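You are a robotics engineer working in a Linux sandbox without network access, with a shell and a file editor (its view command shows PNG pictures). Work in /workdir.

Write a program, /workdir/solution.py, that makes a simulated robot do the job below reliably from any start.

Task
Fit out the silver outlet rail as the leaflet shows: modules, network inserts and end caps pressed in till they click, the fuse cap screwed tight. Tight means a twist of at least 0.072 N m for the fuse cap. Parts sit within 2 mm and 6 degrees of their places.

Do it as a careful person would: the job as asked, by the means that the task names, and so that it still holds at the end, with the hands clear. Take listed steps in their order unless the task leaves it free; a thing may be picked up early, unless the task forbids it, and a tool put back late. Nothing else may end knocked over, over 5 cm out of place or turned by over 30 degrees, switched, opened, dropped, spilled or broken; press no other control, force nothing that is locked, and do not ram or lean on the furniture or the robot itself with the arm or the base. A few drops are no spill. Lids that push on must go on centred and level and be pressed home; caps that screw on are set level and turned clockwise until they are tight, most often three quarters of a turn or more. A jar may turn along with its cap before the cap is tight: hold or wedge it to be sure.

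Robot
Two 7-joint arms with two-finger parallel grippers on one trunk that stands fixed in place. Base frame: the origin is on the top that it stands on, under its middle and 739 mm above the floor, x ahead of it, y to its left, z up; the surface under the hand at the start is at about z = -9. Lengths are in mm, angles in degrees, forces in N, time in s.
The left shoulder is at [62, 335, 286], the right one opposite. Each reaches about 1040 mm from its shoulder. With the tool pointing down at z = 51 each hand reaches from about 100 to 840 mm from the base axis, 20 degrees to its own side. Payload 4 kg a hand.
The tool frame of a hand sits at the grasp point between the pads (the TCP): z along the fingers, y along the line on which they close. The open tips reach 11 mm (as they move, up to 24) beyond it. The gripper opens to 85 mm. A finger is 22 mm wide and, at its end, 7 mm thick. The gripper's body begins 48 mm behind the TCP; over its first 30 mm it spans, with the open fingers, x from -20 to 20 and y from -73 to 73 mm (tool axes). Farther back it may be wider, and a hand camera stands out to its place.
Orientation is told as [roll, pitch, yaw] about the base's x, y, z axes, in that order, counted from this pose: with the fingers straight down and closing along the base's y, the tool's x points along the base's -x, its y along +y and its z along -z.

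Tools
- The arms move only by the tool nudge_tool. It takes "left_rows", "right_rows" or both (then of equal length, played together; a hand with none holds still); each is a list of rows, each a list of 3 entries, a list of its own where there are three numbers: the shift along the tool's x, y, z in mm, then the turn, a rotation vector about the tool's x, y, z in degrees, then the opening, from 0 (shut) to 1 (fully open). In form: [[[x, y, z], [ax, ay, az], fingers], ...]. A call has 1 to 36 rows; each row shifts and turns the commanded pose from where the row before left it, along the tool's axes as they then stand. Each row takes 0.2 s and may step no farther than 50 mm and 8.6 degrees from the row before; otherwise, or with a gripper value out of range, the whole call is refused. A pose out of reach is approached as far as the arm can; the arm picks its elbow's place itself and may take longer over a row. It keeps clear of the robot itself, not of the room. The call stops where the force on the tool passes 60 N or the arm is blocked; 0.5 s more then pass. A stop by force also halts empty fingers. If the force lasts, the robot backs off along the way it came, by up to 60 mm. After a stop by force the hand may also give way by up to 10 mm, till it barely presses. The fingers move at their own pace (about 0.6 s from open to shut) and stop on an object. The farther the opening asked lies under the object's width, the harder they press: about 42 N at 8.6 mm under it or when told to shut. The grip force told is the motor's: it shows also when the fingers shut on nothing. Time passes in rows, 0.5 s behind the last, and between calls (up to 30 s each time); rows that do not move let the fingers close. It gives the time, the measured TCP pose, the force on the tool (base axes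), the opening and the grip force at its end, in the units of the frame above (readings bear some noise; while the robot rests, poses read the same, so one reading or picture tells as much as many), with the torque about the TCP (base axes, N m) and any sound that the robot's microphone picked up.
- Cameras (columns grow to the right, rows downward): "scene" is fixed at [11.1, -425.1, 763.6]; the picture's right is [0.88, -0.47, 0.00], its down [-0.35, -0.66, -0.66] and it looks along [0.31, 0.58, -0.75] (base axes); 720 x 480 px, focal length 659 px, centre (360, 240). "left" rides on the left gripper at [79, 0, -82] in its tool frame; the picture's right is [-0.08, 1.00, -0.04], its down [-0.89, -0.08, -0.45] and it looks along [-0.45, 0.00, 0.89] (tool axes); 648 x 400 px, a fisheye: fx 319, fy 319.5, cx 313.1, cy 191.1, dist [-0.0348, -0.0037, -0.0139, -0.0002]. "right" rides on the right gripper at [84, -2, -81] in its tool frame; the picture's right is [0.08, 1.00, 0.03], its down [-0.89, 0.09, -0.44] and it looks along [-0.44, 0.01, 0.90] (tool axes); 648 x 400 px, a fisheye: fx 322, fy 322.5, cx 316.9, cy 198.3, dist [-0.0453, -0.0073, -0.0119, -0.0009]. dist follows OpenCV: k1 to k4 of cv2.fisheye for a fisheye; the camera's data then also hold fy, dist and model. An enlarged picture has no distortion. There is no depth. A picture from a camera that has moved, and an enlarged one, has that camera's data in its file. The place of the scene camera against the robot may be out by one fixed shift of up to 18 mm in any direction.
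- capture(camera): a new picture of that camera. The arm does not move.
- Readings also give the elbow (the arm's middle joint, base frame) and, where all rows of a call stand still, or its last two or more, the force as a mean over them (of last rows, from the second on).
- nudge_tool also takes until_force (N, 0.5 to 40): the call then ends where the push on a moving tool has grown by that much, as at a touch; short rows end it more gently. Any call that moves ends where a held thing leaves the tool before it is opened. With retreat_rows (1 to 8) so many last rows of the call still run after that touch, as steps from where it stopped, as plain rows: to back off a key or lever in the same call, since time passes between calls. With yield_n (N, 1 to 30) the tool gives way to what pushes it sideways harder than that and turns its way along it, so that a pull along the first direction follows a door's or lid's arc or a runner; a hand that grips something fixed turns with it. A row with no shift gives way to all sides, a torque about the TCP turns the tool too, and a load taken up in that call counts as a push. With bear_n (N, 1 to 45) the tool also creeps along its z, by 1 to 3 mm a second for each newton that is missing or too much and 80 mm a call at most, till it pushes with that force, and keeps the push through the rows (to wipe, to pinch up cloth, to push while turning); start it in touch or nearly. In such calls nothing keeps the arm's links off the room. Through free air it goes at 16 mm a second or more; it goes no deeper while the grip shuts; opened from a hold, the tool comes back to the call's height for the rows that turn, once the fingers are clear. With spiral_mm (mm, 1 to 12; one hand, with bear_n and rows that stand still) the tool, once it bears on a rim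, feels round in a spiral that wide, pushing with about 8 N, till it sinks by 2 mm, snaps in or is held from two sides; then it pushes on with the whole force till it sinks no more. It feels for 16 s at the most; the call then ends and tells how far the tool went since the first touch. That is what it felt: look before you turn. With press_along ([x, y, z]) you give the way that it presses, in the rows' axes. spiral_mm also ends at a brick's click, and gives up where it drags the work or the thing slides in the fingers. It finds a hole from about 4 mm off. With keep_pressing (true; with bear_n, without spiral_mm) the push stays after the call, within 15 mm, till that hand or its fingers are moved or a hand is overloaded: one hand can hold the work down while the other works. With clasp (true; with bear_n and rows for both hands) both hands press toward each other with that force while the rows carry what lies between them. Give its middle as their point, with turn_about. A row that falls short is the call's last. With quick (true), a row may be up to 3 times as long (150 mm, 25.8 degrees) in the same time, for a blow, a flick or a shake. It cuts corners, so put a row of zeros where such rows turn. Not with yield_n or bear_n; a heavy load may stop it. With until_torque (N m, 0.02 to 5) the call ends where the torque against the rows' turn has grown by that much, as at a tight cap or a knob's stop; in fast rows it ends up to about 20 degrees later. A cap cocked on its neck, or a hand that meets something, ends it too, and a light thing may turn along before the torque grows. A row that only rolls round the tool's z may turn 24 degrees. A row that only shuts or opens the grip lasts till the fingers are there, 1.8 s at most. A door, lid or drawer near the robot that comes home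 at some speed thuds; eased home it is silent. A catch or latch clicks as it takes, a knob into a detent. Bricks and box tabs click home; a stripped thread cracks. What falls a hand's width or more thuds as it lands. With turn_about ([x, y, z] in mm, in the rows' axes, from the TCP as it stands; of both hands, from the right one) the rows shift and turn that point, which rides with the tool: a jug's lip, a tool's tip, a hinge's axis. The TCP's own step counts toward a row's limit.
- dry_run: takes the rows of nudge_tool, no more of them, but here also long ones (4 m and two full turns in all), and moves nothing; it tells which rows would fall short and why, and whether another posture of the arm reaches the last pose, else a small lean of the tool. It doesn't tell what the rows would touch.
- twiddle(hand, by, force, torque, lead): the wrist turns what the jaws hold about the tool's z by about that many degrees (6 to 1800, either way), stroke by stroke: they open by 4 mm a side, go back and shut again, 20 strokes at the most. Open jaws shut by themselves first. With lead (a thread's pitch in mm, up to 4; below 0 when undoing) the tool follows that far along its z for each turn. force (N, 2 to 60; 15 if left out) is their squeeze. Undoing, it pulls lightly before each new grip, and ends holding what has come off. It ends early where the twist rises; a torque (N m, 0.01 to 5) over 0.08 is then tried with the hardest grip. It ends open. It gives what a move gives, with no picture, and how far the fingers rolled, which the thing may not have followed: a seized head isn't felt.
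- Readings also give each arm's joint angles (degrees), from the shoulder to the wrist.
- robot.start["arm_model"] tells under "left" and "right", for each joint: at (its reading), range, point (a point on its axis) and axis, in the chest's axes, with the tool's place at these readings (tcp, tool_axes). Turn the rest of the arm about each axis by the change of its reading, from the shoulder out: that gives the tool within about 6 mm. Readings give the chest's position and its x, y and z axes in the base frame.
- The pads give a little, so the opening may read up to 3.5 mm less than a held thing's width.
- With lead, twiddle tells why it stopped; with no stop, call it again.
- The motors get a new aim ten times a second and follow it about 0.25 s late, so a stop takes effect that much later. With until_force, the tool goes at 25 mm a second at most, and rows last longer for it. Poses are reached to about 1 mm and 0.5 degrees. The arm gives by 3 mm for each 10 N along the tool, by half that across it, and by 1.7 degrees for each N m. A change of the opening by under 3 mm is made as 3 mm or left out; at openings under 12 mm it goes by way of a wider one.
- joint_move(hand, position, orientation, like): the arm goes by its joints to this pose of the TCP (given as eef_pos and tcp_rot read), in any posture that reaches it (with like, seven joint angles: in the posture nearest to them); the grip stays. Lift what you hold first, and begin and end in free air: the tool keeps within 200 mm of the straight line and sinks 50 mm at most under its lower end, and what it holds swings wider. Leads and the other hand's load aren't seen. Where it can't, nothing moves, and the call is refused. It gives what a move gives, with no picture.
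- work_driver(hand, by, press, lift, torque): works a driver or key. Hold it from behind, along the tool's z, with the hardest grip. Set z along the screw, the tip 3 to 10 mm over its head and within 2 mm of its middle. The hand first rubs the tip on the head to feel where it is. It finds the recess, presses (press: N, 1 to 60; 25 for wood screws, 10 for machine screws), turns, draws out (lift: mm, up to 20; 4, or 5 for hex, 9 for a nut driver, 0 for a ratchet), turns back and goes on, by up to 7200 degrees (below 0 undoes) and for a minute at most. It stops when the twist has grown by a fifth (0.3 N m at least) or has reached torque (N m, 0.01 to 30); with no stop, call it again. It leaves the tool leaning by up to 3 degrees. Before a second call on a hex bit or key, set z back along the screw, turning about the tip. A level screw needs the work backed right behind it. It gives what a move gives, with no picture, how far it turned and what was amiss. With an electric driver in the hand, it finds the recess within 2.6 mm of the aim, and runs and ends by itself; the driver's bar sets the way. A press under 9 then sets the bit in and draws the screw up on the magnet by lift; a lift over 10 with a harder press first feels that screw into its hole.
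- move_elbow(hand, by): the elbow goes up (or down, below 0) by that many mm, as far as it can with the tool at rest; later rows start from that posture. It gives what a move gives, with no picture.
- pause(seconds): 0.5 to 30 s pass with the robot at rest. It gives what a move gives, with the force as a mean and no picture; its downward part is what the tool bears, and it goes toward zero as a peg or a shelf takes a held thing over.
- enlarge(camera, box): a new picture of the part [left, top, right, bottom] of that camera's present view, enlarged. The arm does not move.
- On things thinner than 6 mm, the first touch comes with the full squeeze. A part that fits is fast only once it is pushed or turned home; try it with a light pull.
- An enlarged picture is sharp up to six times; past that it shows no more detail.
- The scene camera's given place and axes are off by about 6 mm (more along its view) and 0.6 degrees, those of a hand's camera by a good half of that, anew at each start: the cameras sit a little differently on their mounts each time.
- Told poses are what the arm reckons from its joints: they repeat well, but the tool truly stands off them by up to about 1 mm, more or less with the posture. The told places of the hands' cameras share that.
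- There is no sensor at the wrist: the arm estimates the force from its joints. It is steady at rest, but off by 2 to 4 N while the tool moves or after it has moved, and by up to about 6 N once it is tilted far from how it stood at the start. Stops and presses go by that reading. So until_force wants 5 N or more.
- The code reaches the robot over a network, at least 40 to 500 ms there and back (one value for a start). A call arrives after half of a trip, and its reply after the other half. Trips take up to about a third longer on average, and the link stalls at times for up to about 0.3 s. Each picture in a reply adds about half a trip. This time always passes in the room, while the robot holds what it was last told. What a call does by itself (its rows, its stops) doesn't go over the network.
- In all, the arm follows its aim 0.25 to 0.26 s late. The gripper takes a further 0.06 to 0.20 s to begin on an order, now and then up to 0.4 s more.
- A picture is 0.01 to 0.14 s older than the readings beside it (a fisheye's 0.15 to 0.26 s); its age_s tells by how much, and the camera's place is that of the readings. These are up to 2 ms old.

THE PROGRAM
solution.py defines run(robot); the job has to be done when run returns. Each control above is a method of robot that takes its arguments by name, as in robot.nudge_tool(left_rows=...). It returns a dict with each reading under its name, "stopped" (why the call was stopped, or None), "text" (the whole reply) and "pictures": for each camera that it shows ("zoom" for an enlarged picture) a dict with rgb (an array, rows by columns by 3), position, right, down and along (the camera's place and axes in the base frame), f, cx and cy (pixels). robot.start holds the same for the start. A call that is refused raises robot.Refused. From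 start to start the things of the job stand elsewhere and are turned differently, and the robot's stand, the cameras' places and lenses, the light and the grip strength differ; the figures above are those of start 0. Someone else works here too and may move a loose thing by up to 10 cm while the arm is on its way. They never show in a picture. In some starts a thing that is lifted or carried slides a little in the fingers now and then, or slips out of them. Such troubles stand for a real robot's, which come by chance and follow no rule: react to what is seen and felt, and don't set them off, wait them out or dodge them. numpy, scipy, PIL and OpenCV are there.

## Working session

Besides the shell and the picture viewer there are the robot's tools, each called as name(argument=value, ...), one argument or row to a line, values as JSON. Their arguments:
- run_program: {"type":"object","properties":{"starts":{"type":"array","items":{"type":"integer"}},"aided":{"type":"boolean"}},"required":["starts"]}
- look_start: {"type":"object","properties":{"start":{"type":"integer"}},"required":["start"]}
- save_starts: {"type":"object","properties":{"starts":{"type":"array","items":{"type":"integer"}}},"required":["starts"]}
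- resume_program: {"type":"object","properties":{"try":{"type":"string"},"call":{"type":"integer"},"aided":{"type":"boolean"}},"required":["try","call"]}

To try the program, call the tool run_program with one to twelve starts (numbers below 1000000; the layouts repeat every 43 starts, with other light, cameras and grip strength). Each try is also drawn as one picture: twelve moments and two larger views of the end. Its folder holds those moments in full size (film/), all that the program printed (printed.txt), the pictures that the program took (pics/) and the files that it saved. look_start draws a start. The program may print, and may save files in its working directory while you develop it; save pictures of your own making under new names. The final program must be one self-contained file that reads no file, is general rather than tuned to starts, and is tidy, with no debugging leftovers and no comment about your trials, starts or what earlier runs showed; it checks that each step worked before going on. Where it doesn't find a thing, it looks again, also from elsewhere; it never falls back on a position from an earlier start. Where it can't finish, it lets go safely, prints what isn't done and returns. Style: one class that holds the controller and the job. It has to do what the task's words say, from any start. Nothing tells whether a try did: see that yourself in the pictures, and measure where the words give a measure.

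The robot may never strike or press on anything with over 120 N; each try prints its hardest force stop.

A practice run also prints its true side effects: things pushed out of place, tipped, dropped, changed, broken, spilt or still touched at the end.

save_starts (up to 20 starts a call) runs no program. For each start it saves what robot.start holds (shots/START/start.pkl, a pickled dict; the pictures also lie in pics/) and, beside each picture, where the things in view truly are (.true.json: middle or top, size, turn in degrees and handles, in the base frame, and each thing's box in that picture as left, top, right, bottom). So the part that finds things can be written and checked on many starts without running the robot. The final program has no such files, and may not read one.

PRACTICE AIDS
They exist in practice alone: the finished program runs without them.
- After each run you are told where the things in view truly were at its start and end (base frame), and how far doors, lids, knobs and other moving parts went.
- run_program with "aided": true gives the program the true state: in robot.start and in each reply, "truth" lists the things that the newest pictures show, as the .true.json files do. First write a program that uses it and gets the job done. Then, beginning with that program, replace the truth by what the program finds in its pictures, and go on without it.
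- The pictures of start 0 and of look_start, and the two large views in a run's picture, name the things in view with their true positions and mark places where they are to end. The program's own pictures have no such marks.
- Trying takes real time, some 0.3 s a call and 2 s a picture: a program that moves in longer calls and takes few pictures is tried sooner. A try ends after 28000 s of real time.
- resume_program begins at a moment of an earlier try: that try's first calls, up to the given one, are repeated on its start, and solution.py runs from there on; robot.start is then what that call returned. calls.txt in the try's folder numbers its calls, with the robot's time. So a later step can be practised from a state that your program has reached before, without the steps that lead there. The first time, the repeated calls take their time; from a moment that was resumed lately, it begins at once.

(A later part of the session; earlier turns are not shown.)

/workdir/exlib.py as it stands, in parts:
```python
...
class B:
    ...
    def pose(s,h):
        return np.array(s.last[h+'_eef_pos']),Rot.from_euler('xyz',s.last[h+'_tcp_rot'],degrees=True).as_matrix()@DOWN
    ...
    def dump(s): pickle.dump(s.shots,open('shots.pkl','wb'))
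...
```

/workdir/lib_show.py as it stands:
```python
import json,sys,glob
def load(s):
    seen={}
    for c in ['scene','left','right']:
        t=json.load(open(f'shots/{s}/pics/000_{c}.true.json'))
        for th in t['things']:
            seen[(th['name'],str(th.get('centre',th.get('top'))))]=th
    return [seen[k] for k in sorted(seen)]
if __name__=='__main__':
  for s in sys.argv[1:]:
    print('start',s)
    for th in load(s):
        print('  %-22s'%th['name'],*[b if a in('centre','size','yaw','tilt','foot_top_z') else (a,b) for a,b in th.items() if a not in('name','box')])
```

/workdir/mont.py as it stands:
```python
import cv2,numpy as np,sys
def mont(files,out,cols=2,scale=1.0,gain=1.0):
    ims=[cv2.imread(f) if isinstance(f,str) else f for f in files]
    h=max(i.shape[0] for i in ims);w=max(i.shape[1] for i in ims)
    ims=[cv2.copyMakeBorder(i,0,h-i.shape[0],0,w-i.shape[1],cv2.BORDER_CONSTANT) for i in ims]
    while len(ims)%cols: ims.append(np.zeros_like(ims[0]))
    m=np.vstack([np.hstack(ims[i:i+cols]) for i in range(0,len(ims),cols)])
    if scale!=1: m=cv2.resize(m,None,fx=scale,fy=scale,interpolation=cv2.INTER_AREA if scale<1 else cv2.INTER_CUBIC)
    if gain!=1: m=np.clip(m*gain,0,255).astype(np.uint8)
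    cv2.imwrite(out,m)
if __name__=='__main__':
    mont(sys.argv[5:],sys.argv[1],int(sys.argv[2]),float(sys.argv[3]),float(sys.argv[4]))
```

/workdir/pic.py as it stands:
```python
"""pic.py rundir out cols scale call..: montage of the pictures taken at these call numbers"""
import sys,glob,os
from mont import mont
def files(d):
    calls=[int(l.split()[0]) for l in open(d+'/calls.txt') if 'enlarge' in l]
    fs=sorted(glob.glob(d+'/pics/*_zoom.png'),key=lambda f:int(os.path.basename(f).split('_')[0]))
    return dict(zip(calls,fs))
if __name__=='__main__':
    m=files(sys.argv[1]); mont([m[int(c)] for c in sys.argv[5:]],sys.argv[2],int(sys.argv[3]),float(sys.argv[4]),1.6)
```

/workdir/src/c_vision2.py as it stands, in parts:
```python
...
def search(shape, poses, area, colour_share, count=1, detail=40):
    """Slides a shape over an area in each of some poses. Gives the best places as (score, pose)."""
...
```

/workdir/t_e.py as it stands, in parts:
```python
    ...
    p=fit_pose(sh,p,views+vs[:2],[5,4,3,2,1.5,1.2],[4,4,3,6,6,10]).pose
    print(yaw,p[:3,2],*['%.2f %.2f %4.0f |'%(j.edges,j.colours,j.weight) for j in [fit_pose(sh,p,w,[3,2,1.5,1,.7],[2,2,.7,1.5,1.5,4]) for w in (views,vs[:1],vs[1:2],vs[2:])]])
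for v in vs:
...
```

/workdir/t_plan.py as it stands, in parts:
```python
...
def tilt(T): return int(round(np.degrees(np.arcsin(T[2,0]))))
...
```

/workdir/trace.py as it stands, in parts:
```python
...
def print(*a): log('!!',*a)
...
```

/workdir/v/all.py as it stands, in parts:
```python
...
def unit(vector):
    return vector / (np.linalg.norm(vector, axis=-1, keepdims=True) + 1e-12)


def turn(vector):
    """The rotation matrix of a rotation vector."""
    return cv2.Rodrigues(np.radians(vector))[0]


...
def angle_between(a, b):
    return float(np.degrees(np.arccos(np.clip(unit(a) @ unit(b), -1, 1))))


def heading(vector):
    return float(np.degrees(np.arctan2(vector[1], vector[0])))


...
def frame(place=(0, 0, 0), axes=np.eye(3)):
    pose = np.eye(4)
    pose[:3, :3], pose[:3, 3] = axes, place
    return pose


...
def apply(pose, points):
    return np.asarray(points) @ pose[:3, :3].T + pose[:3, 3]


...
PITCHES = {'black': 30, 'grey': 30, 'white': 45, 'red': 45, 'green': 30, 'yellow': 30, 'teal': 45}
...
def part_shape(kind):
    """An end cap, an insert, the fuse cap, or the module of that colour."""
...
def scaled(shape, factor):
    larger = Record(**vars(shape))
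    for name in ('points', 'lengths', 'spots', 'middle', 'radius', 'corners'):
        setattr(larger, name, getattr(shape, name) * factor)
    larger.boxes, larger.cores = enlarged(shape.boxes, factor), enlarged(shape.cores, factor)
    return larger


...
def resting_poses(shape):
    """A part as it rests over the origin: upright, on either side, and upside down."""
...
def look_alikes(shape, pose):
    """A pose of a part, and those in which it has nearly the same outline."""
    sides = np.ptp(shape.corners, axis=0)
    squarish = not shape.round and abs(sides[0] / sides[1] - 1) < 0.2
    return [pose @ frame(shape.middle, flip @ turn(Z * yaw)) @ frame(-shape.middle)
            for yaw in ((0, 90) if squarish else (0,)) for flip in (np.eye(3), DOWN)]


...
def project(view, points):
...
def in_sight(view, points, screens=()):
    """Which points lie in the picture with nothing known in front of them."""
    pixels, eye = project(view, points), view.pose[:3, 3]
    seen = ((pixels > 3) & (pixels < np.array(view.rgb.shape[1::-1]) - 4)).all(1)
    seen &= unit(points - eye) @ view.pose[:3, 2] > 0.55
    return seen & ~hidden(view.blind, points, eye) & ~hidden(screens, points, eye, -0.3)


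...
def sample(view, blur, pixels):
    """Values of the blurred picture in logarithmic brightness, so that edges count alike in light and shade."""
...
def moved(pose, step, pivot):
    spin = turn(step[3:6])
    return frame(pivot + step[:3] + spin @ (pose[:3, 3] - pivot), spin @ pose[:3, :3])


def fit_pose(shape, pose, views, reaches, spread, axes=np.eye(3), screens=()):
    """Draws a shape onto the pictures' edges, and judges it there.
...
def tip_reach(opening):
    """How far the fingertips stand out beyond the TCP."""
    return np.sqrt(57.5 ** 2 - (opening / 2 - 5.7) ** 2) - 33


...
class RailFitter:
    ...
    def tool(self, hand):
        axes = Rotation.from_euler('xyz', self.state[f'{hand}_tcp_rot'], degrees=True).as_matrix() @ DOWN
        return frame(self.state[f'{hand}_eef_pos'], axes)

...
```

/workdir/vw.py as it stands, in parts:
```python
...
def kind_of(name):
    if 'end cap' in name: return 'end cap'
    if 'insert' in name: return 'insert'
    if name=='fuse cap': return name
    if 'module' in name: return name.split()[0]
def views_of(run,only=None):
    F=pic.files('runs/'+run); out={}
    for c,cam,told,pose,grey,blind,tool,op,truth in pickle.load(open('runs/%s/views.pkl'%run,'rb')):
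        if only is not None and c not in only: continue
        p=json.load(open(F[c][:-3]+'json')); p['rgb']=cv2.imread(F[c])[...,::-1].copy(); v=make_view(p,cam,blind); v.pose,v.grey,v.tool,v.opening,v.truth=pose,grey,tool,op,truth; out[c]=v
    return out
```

```bash
cd /workdir && grep -h " grip " runs/029_start*/log.txt | python -c "
import sys,re,numpy as np,collections
D=collections.defaultdict(list)
for l in sys.stdin:
    m=re.search(r'grip (\D+) .* (\d+) best (\S+) d \[(.*?)\] \[(.*?)\] err \[(.*?)\] tilt (\S+)',l)
    if m: D[m[1] if m[1] in('end cap','insert','fuse cap') else 'module'].append((float(m[5].split()[1]),float(m[7]),float(m[3]),np.linalg.norm(np.array(m[6].split(),float))))
for k,v in D.items(): print(k,' '.join('%.0f/%d(%.1f)'%(a,t,e) for a,t,b,e in v))
"
```

```text
module -2/1(0.9) -0/1(0.2) -0/0(1.0) -0/0(0.4) -1/1(1.2) 0/0(1.4) -1/0(0.8) 0/0(1.2) 0/0(0.6) 1/1(0.5) -0/1(0.4) -1/1(0.8) -0/0(0.9) 1/1(0.9) 0/1(0.8) -0/0(0.4) 0/0(0.6) 1/1(0.9) 0/1(0.8) -0/0(1.0) -0/0(0.9) -1/1(0.9) 1/1(0.6) 0/1(0.5) 0/0(2.4) 0/1(0.9) -0/1(0.2) 0/0(0.7) -1/1(1.1) 1/0(1.0) 1/1(1.8) -1/1(2.1) -0/1(0.7) -0/0(0.3) 0/0(0.6) 1/1(0.4) 0/1(0.4) 0/0(0.6) -1/1(1.3) -1/0(0.4) 0/0(1.2) -0/84(0.6) 0/1(1.3) -1/1(0.6) -0/1(0.4) 1/0(0.3) -1/1(1.6) 0/0(1.1) 0/0(1.2) 1/1(1.4) 0/84(0.7) 1/84(1.5) 3/1(3.1) -0/1(1.6) -1/1(1.5) -0/0(0.9) -0/0(0.9) -1/1(1.5) -0/1(1.4) 2/1(2.2) -1/1(1.9)
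fuse cap 1/0(0.8) 1/90(2.1) -8/0(5.4) -0/0(0.7) 1/1(4.2) -2/1(1.6) 0/0(2.0) -1/1(1.2) 1/89(1.3) 0/1(2.1) 0/0(1.6)
insert -0/90(0.8) -0/89(0.7) 1/0(1.5) 0/0(0.9) 0/1(0.9) 0/0(0.7) 0/1(1.2) 0/90(1.1) -0/1(0.5) 1/0(0.4) 0/0(1.2) 1/0(1.1) 1/1(2.1) 0/1(0.9) -5/94(0.5) 1/1(1.1) 1/0(0.7) 0/90(0.9) -0/0(0.7) 1/1(0.7) -0/1(0.7) -1/2(2.8) 2/0(2.5) 1/90(1.0) 0/0(0.6) -0/1(1.0) -2/91(1.2) 0/1(0.6) -0/0(1.3) 3/3(1.2) 1/0(0.8) -0/90(0.9) -0/1(2.6) 1/1(1.2)
end cap -2/0(1.5) -2/91(0.5) -0/0(0.6) 1/1(1.9) 1/0(0.4) -1/0(1.1) -1/1(1.3) -0/2(0.7) 2/2(0.9) 0/1(1.3) 0/1(1.4) 0/0(1.3) 0/0(0.4) -0/1(0.9) -0/1(1.2) 0/1(1.0) -0/0(1.6) 1/1(1.1) 0/0(1.0) 0/1(1.0) -0/1(1.2) 0/0(0.7) 1/1(1.4) -0/1(1.8) 0/1(0.8) -1/2(1.1) 0/1(0.9) -0/0(1.1) 0/0(0.8) -0/1(0.6) 0/1(2.5) 0/1(2.5) 0/1(1.4) -0/1(1.8) 2/1(0.7) -0/1(0.8) 0/1(0.4) -1/175(1.5) 1/179(1.2) -0/178(1.3) 0/178(1.0) -0/178(1.3) -2/90(1.7) 0/0(1.1) 4/0(3.1) 2/1(0.6) -1/89(1.6) 1/0(1.1) 0/0(1.2) -1/92(1.6) -1/1(1.3) 2/1(1.5) 0/90(0.7) 0/0(1.1) -0/90(0.6) 1/1(0.6) 3/1(1.6) -3/92(1.0) -3/4(0.4) -0/90(0.5) -0/0(0.5) 2/0(1.8)
```

```bash
cd /workdir && cat vw.py dev.py; python - <<'E'
import pickle
V=pickle.load(open('runs/029_start104/views.pkl','rb'))
print([t for v in V if v[0]==575 for t in v[-1] if 'cap' in t['name']])
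E
```

```text
from dev import *
import json,pic,re
def kind_of(name):
    if 'end cap' in name: return 'end cap'
    if 'insert' in name: return 'insert'
    if name=='fuse cap': return name
    if 'module' in name: return name.split()[0]
def views_of(run,only=None):
    F=pic.files('runs/'+run); out={}
    for c,cam,told,pose,grey,blind,tool,op,truth in pickle.load(open('runs/%s/views.pkl'%run,'rb')):
        if only is not None and c not in only: continue
        p=json.load(open(F[c][:-3]+'json')); p['rgb']=cv2.imread(F[c])[...,::-1].copy(); v=make_view(p,cam,blind); v.pose,v.grey,v.tool,v.opening,v.truth=pose,grey,tool,op,truth; out[c]=v
    return out
import os
os.environ['OMP_NUM_THREADS']=os.environ['OPENBLAS_NUM_THREADS']='1'
import glob,pickle,time,sys
_t='\n\n'.join(open(_f).read() for _f in sorted(glob.glob('/workdir/src/*.py'))); open('/workdir/v/all.py','w').write(_t); exec(compile(_t,'/workdir/v/all.py','exec')); cv2.setNumThreads(1)
from mont import mont
import lib_show
def start(n): return pickle.load(open(f'/workdir/shots/{n}/start.pkl','rb'))
def true_board(T):
    bd=[t for t in T if 'board' in t['name']][0]; s=bd['size'][0]/540
    return frame([*bd['centre'][:2],bd['foot_top_z'][0]+6*s],turn(Z*bd['yaw'])),s
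np.set_printoptions(precision=2,suppress=True,linewidth=170)
def draw(sh,pose,v,im=None,col=(0,255,0),r=20):
    im=v.rgb[...,::-1].copy() if im is None else im
    P=apply(pose,sh.points); ok=facing_edges(sh,within(pose,v.pose[:3,3]))&in_sight(v,P)
    for u in project(v,P[ok]): cv2.circle(im,(int(u[0]*16),int(u[1]*16)),r,col,-1,cv2.LINE_AA,4)
    return im
def ray_of(v,uv):
    from scipy.optimize import least_squares
    f=lambda a: v.pose[:3,:3]@np.r_[a,1]
    return unit(f(least_squares(lambda a:project(v,v.pose[:3,3]+100*f(a))-uv,[.01,.01]).x))
def hit(v,uv,B,axis,val):
    e=within(B,v.pose[:3,3]); d=ray_of(v,uv)@B[:3,:3]; return e+d*(val-e[axis])/d[axis]
[{'name': 'fuse cap', 'centre': [286.0, 206.0, 50.0], 'size': [21.0, 21.0, 25.0], 'yaw': 114.0, 'tilt': 0, 'foot_top_z': [37.0, 62.0]}, {'name': 'blue end cap', 'centre': [294.0, 258.0, 26.0], 'size': [17.0, 48.0, 38.0], 'yaw': 82.0, 'tilt': 0, 'foot_top_z': [7.0, 46.0]}, {'name': 'blue end cap', 'centre': [253.0, -41.0, 87.0], 'size': [17.0, 48.0, 38.0], 'yaw': -97.0, 'tilt': 0, 'foot_top_z': [67.0, 106.0]}]
```

```bash
cd /workdir && cat > t_tilt.py <<'E'
from vw import *
import collections
rng=np.random.default_rng(0); R=collections.defaultdict(list)
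for d in sorted(glob.glob('runs/029_*')):
    run=d[5:]; s=pickle.load(open(sorted(glob.glob(d+'/s*.pkl'))[0],'rb'))['scale']
    L=[re.search(r'@(\d+) grip (\D+) ',l) for l in open(d+'/log.txt')]; L={int(m[1]):m[2] for m in L if m}
    for c,v in views_of(run,L).items():
        k=L[c]; sh=scaled(part_shape(k),s); T=[t for t in v.truth if kind_of(t['name'])==k]
        if not T: continue
        t=min(T,key=lambda t:np.linalg.norm(t['centre']-v.tool[:3,3]))
        if t['tilt']>1: continue
        axes=v.tool[:3,:3]; yaw=heading(axes[:,1]); yaw+=90*round((t['yaw']-yaw)/90)
        P=frame(t['centre'],turn(Z*yaw))@frame(-sh.middle); pads=apply(v.tool,Z*(tip_reach(v.opening)-5))
        for e in (0,rng.choice([-4,4]),rng.choice([-8,8])):
            H=moved(P,np.r_[rng.normal(0,0.5,3),axes[:,1]*e],pads)
            f=[fit_pose(sh,H,[v],[4,3,2,1.5,1,0.7,0.7],sp,axes) for sp in ([1,0.7,0.5,0.3,0.3,0.3],[2,0.7,2,0.7,5,0.7])]
            R[k if k not in PITCHES else 'module',abs(e)].append([f[1].weight-f[0].weight,*[angle_between(x.pose[:3,2],Z) for x in f],*[np.linalg.norm((x.pose-P)[:2,3]) for x in f],*[abs((x.pose-P)[2,3]) for x in f]])
pickle.dump(dict(R),open('/tmp/tilt.pkl','wb'))
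for k in sorted(R):
    a=np.array(R[k]); print(k,len(a),'dw',np.percentile(a[:,0],[10,50,90,100]).round(0),'tilt',np.percentile(a[:,1:3],[50,90,100],0).T.round(1).tolist(),'xy',np.percentile(a[:,3:5],[50,90,100],0).T.round(1).tolist(),'z',np.percentile(a[:,5:7],[90,100],0).T.round(1).tolist())
E
time python t_tilt.py
```

```text
('end cap', 0) 45 dw [-1.  3. 20. 36.] tilt [[0.1, 0.2, 0.3], [0.6, 1.7, 2.5]] xy [[0.7, 1.2, 2.0], [0.8, 1.4, 2.1]] z [[0.7, 1.5], [1.4, 2.4]]
('end cap', np.int64(4)) 45 dw [15. 43. 71. 88.] tilt [[4.0, 4.0, 4.1], [0.9, 2.0, 8.0]] xy [[2.0, 2.7, 3.7], [0.8, 1.4, 5.5]] z [[1.0, 1.5], [1.2, 2.7]]
('end cap', np.int64(8)) 45 dw [ 12.  71. 103. 123.] tilt [[8.0, 8.0, 8.1], [1.1, 7.0, 9.1]] xy [[3.8, 5.2, 5.9], [1.1, 4.6, 7.3]] z [[1.7, 2.3], [1.5, 4.9]]
('fuse cap', 0) 9 dw [0. 2. 6. 8.] tilt [[0.0, 0.0, 0.0], [0.3, 1.4, 1.9]] xy [[0.8, 1.2, 1.6], [0.6, 0.8, 1.0]] z [[0.7, 1.0], [1.3, 1.3]]
('fuse cap', np.int64(4)) 9 dw [ 1.  5. 18. 26.] tilt [[4.0, 4.0, 4.0], [5.2, 6.5, 6.7]] xy [[1.5, 1.9, 2.0], [1.5, 2.1, 2.3]] z [[0.8, 0.8], [1.6, 2.8]]
('fuse cap', np.int64(8)) 9 dw [ 2.  5. 14. 15.] tilt [[8.0, 8.0, 8.0], [8.3, 9.1, 9.4]] xy [[2.5, 3.4, 3.9], [1.8, 2.8, 4.1]] z [[1.8, 1.9], [1.0, 1.1]]
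('insert', 0) 24 dw [-2.  1.  6. 44.] tilt [[0.1, 0.1, 0.1], [0.4, 1.2, 2.7]] xy [[0.6, 1.1, 2.1], [0.7, 1.2, 2.9]] z [[0.8, 1.0], [0.8, 1.0]]
('insert', np.int64(4)) 24 dw [ 3. 27. 37. 43.] tilt [[4.0, 4.0, 4.1], [0.4, 3.3, 6.2]] xy [[1.4, 2.0, 2.4], [0.8, 1.9, 3.6]] z [[0.9, 1.2], [1.0, 1.4]]
('insert', np.int64(8)) 24 dw [ 6. 28. 62. 75.] tilt [[8.0, 8.0, 8.0], [1.0, 7.1, 14.8]] xy [[2.2, 2.8, 3.5], [0.9, 3.0, 5.5]] z [[1.0, 1.8], [1.2, 2.1]]
('module', 0) 58 dw [ 1.  4. 14. 30.] tilt [[0.2, 0.4, 0.5], [0.5, 1.1, 1.7]] xy [[0.5, 0.9, 1.1], [0.6, 1.0, 1.5]] z [[1.0, 1.6], [1.4, 2.0]]
('module', np.int64(4)) 58 dw [ 60. 110. 151. 186.] tilt [[3.9, 4.0, 4.1], [0.5, 1.2, 9.4]] xy [[1.4, 2.6, 3.1], [0.5, 1.0, 6.4]] z [[0.9, 1.8], [1.4, 4.0]]
('module', np.int64(8)) 58 dw [ 85. 160. 205. 253.] tilt [[8.0, 8.0, 8.2], [0.6, 1.5, 9.4]] xy [[3.6, 5.2, 5.8], [0.6, 1.4, 6.4]] z [[1.1, 2.0], [1.4, 4.0]]
real	0m33.432s
user	0m30.536s
sys	0m0.883s
```

```bash
cd /workdir && grep -h "resight end cap\|grip end cap\|plan.*end cap\|spot" runs/029_start104/log.txt | cut -c1-200 | sed -n 1,26p; python pic.py runs/029_start104 /tmp/a.png 3 0.6 463 469 482 488 526 538
```

```text
  @42 spot 29s black [372 -11  16] t84; grey [497 209  15] t9; white [334  74  18] t0; white [436  39  18] t0; red [358 272  18] t0; green [357 131  18] t0; yellow [372 206  19] t0; teal [496 125  12]
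  @433 resight end cap 0.75/0.94/358 0.66/0.94/300 moved 0.5 2.7 tilt 90 err [-0.1  0.3 -0.2] tilt 90 yaw -143.0
  plan 1s end cap left seat  w 48 cost 5.0 lean 41>50 tilt 90>0
  @437 resight end cap 0.76/0.92/145 0.56/0.91/100 moved 0.9 0.6 tilt 90 err [ 0.3 -0.4 -0.6] tilt 90 yaw -143.0
  @443 grip end cap 0.70/0.97/99 0.48/0.95/41 2 best 0.70 d [ 0.2  0.2 -0.3] [-0.   0.5  0.1] err [ 0.  -0.4 -0.2] tilt 1 yaw 82.0
  @463 resight end cap 0.51/0.86/168 0.56/0.83/185 0.54/0.87/190 moved 1.4 1.1 tilt 92 err [-0.4  0.4 -1.2] tilt 90 yaw -97.0
  plan 3s end cap left detour  w 48 cost 4.9 lean 42>50 tilt 92>0
  @469 resight end cap 0.80/0.97/184 0.80/0.97/182 moved 0.9 1.2 tilt 93 err [-0.4 -0.5 -1.3] tilt 90 yaw -97.0
  @475 grip end cap 0.81/0.95/148 0.81/0.95/148 3 best 0.81 d [ 0.2 -0.3  1.7] [ 0.1 -0.9 -0.1] err [ 1.1 -0.5 -0.9] tilt 175 yaw -180.0
  plan 0s end cap left seat press w 48 cost 1.8 lean 0>0 tilt 0>0
  @482 resight end cap 0.77/0.92/148 0.76/0.92/161 0.79/0.92/153 moved 1.4 1.2 tilt 1 err [ 0.1 -0.7 -1.1] tilt 180 yaw -180.0
  @488 grip end cap 0.77/0.86/115 0.74/0.85/123 3 best 0.77 d [-0.5 -0.   0.2] [-0.5  1.1  0.2] err [ 0.3  0.7 -0.9] tilt 179 yaw -98.0
  @497 grip end cap 0.75/0.87/113 0.72/0.85/121 3 best 0.75 d [ 0.1 -0.2  0. ] [ 0.  -0.  -0.1] err [ 0.1  0.2 -1.3] tilt 178 yaw -98.0
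  @508 grip end cap 0.73/0.87/109 0.72/0.85/120 3 best 0.76 d [-0.1 -0.3 -0. ] [-0.2  0.1 -0.2] err [ 0.7  0.1 -0.7] tilt 178 yaw -97.0
  @517 grip end cap 0.79/0.92/134 0.75/0.90/141 3 best 0.79 d [-0.3  0.4 -0.1] [ 0.  -0.5 -0.1] err [ 0.6  0.4 -1.1] tilt 178 yaw -90.0
  @526 resight end cap 0.81/0.92/312 0.81/0.90/346 0.81/0.92/312 moved 0.8 180.0 tilt 180 err [ 0.2  0.4 -0.9] tilt 180 yaw -90.0
  plan 9s end cap right detour  w 17 cost 4.5 lean 45>45 tilt 180>90
  @538 resight end cap 0.74/0.94/108 0.77/0.95/104 moved 1.2 0.5 tilt 180 err [ 1.1 -0.5 -0.9] tilt 180 yaw -90.0
  @544 grip end cap 0.55/0.93/33 0.68/0.91/43 17 best 0.68 d [-0.6 -0.2  0.8] [-0.2 -1.9  0.1] err [-0.5  1.6 -0.2] tilt 90 yaw -150.0
  plan 2s end cap right detour  w 17 cost 4.0 lean 45>45 tilt 90>0
  @552 resight end cap 0.80/0.94/102 0.66/0.94/84 moved 3.8 0.2 tilt 90 err [-0.3 -1.1 -0.7] tilt 90 yaw -150.0
  @558 grip end cap 0.78/0.97/86 0.78/0.97/86 2 best 0.78 d [0.8 0.3 0.1] [-0.1  0.4  0.2] err [-0.8 -0.4 -0.7] tilt 0 yaw -149.0
  plan 1s end cap right seat press w 48 cost 1.8 lean 0>0 tilt 0>0
  @569 resight end cap 0.77/0.94/149 0.57/0.94/103 moved 1.4 0.5 tilt 0 err [-0.1 -0.4 -1.2] tilt 0 yaw -150.0
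  @575 grip end cap 0.69/0.82/82 0.51/0.85/64 2 best 0.69 d [ 1.7  0.4 -1.3] [-0.1  4.3  0.1] err [-0.7 -3.  -0.2] tilt 0 yaw -97.0
  @627 spot 0s end cap NONE;
```

View /tmp/a.png

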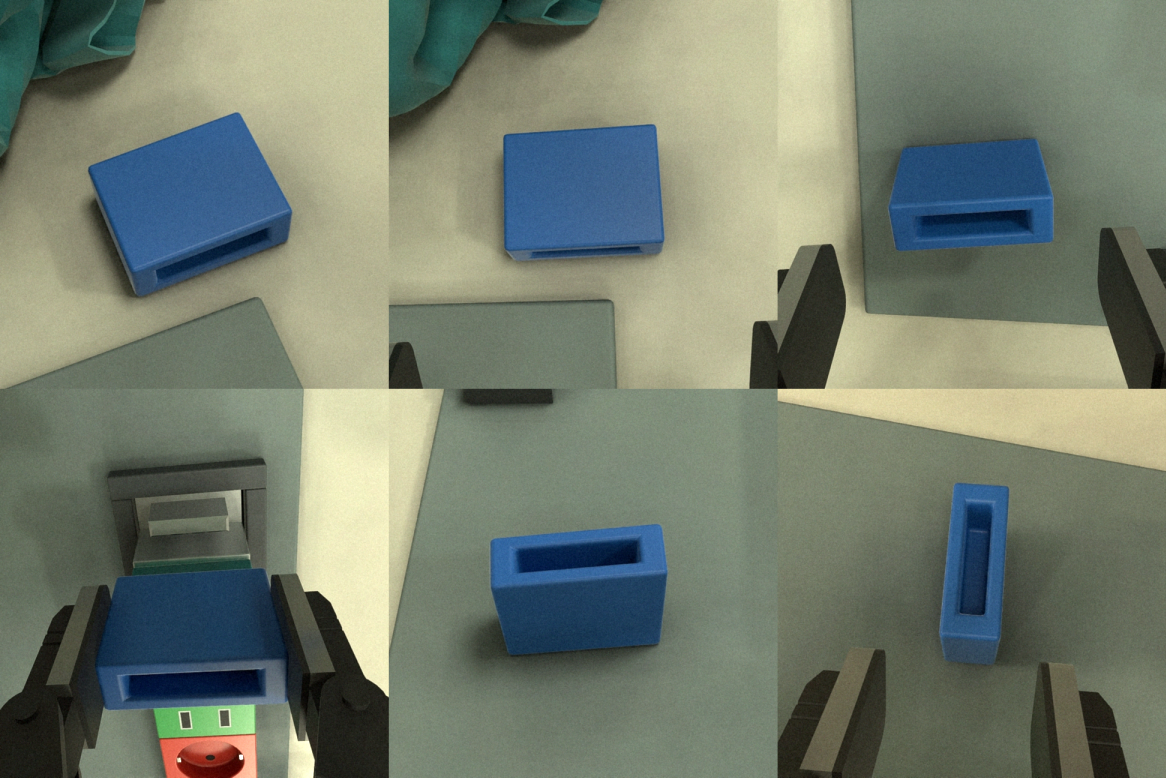

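```bash
cd /workdir && cat > t_slot.py <<'E'
from vw import *
out=[]
for d in sorted(glob.glob('runs/029_*')):
    run=d[5:]; s=pickle.load(open(sorted(glob.glob(d+'/s*.pkl'))[0],'rb'))['scale']; sh=scaled(part_shape('end cap'),s); rests=resting_poses(sh)
    L=[re.search(r'@(\d+) (grip|resight) end cap ',l) for l in open(d+'/log.txt')]; L={int(m[1]) for m in L if m}
    V=pickle.load(open(d+'/views.pkl','rb')); cs=[v[0] for v in V]; L|=set(cs[:12])|{c for c in cs if c>min(L)-8}
    for c,v in views_of(run,L).items():
        for t in [t for t in v.truth if kind_of(t['name'])=='end cap']:
            if not in_sight(v,np.array([t['centre']]))[0]: continue
            R=rests[1:3] if 45<t['tilt']<135 else rests[:1]
            P=[frame(t['centre'],turn(Z*(t['yaw']+y))@r[:3,:3])@frame(-sh.middle) for r in R for y in (0,90)]
            f=max((fit_pose(sh,p,[v],[3,2,1.5,1],[1,1,.5,1,1,2]) for p in P),key=lambda f:f.weight)
            if f.edges<0.45: continue
            for p in look_alikes(sh,f.pose):
                facing=-p[:3,2]@unit(v.pose[:3,3]-p[:3,3])
                pts=apply(p,np.array([[[x,y,0] for x in (-2,0,2)] for y in (-22.3,22.3,*range(-15,16,5))])*s)
                if facing>0.15 and in_sight(v,pts.reshape(-1,3)).all():
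                    a=sample(v,0.8,project(v,pts))[...,2]
                    out.append((run,c,facing,np.linalg.norm(v.pose[:3,3]-p[:3,3]),a[:2].mean()-np.percentile(a[2:],25),a[:2].mean(1).min()-a[2:].mean(),a[:2].mean()-a[2:].mean(),project(v,p[:3,3])))
pickle.dump(out,open('/tmp/slot.pkl','wb'))
for i in (4,5,6):
    for lo,hi in ((0.15,0.3),(0.3,0.5),(0.5,1)):
        a=np.array([o[i] for o in out if lo<o[2]<=hi]); print(i,lo,np.histogram(a.clip(-0.119,0.39),np.arange(-0.12,0.41,0.02))[0])
E
time python t_slot.py
```

```text
4 0.15 [0 0 0 0 0 0 3 1 1 1 0 0 0 2 0 2 0 0 0 0 0 0 0 1 0 0]
4 0.3 [0 1 0 1 0 1 4 1 1 1 1 0 1 1 1 0 0 0 0 0 2 1 0 0 0 0]
4 0.5 [ 2  3  3  7  3  6 29 14  4  0  5  1  4  4  3  4  1  1  0  0  0  0  0  0  0  4]
5 0.15 [0 0 0 0 0 5 0 1 0 0 1 1 0 1 2 0 0 0 0 0 0 0 0 0 0 0]
5 0.3 [3 0 0 0 1 3 3 1 1 1 0 1 0 0 0 0 0 1 1 1 0 0 0 0 0 0]
5 0.5 [16  3  8  9 15 29  9  0  1  1  0  1  0  1  1  0  0  1  0  0  1  0  0  0  0  2]
6 0.15 [0 0 0 0 0 1 3 1 1 0 0 1 1 0 0 2 0 0 0 0 0 0 1 0 0 0]
6 0.3 [1 0 0 1 0 4 3 1 0 2 0 0 2 0 0 0 0 0 1 2 0 0 0 0 0 0]
6 0.5 [ 3  7  4  4  2 17 33  4  3  0  2  5  3  4  3  0  0  0  0  0  1  0  0  1  0  2]
real	0m21.915s
user	0m19.420s
sys	0m0.905s
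```

```bash
cd /workdir && cat > t_slot2.py <<'E'
from vw import *
out=pickle.load(open('/tmp/slot.pkl','rb')); out=sorted([o for o in out if 0.02<o[4]<0.14 or o[4]<-0.05],key=lambda o:o[4]); ims=[]
for o in out:
    v=views_of(o[0],[o[1]])[o[1]]; r=int(32*v.focal[0]/o[3]); im=cv2.getRectSubPix(v.rgb[...,::-1].copy(),(2*r,2*r),tuple(map(float,o[7]))); im=cv2.convertScaleAbs(cv2.resize(im,(110,110),interpolation=cv2.INTER_AREA),alpha=1.7)
    cv2.putText(im,'%.2f %.2f'%(o[4],o[6]),(2,12),0,0.42,(0,0,255),1); ims.append(im)
mont(ims,'/tmp/a.png',10)
E
python t_slot2.py
```

```text
(no output)
```

View /tmp/a.png

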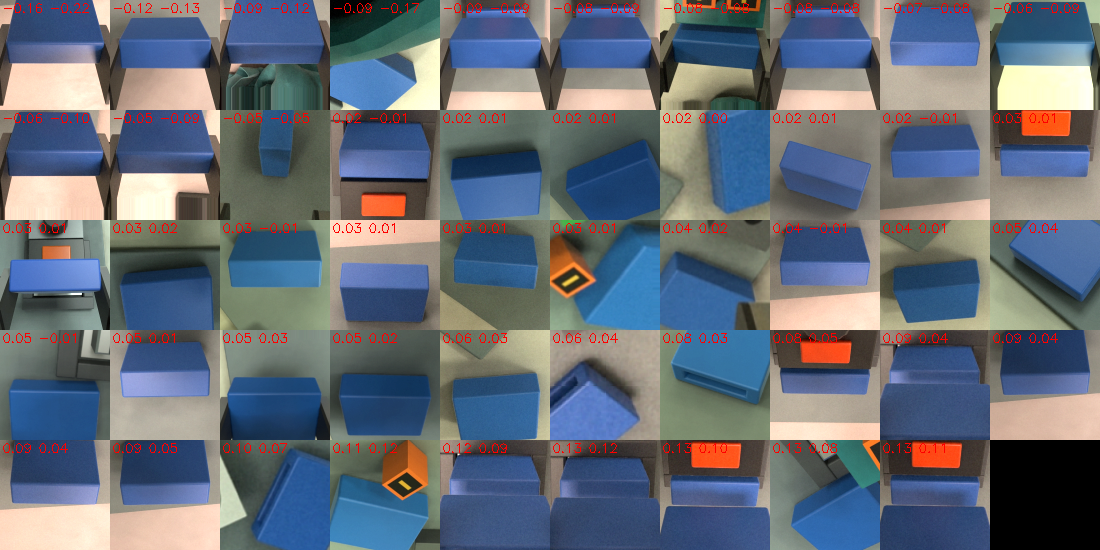

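```bash
cd /workdir && python - <<'E'
t=open('t_slot.py').read()
t=t.replace("[[[x,y,0] for x in (-2,0,2)] for y in (-22.3,22.3,*range(-15,16,5))]","[[[x,y,0] for x in np.arange(-6,6.1,0.5)] for y in range(-15,16,2)]")
t=t.replace("a=sample(v,0.8,project(v,pts))[...,2]","a=np.median(sample(v,0.8,project(v,pts)).mean(2),0)")
t=t.replace("a[:2].mean()-np.percentile(a[2:],25),a[:2].mean(1).min()-a[2:].mean(),a[:2].mean()-a[2:].mean()","np.ptp(a[3:]-a[:-3]),np.abs(a[3:]-a[:-3]).max(),np.ptp((a[3:]-a[:-3])[1:-1])")
t=t.replace("a.clip(-0.119,0.39),np.arange(-0.12,0.41,0.02)","a.clip(0,0.39),np.arange(0,0.41,0.01)")
open('t_slot.py','w').write(t)
E
python t_slot.py; sed -i 's/0.02<o\[4\]<0.14 or o\[4\]<-0.05/0.04<o[4]<0.25/; s/(o\[4\],o\[6\])/(o[4],o[2])/' t_slot2.py; python t_slot2.py
```

```text
4 0.15 [0 2 2 1 1 1 0 0 1 1 0 0 0 1 1 0 0 1 0 0 1 0 0 0 0 0 0 0 0 0 0 0 0 0 0 0 0 0 0 0]
4 0.3 [1 4 2 1 1 1 0 0 0 0 0 0 0 0 0 1 0 0 0 0 0 0 0 1 0 0 0 0 0 0 1 0 0 0 0 1 0 1 2 0]
4 0.5 [ 6 26 36 20  3  3  5  4  2  2  0  0  0  0  0  0  1  0  0  0  0  2  1  0  0  1  0  0  0  0  2  0  0  0  0  0  0  0 10  0]
5 0.15 [1 1 1 3 2 1 0 1 0 0 1 1 0 0 0 0 1 0 0 0 0 0 0 0 0 0 0 0 0 0 0 0 0 0 0 0 0 0 0 0]
5 0.3 [3 4 1 2 0 0 0 0 1 0 0 0 0 0 0 0 0 1 0 2 0 0 0 0 0 1 0 0 0 0 0 0 0 1 1 0 0 0 0 0]
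5 0.5 [13 43 21  7 11  8  0  1  3  1  0  1  0  0  1  1  0  0  0  0  0  2  1  1  0  0  0  0  0  0  0  0  1  0  1  1  0  0  6  0]
6 0.15 [0 2 3 0 1 1 1 1 0 0 1 0 1 0 1 0 0 0 0 0 1 0 0 0 0 0 0 0 0 0 0 0 0 0 0 0 0 0 0 0]
6 0.3 [1 4 2 1 1 1 0 0 0 0 0 0 0 0 0 1 0 0 0 0 0 0 0 1 0 0 0 0 0 0 2 0 1 0 0 0 0 0 2 0]
6 0.5 [ 7 31 32 18  4  3  4  4  3  1  0  0  0  0  0  0  1  0  0  0  0  2  1  0  0  1  0  0  0  0  2  1  0  0  0  0  0  0  9  0]
```

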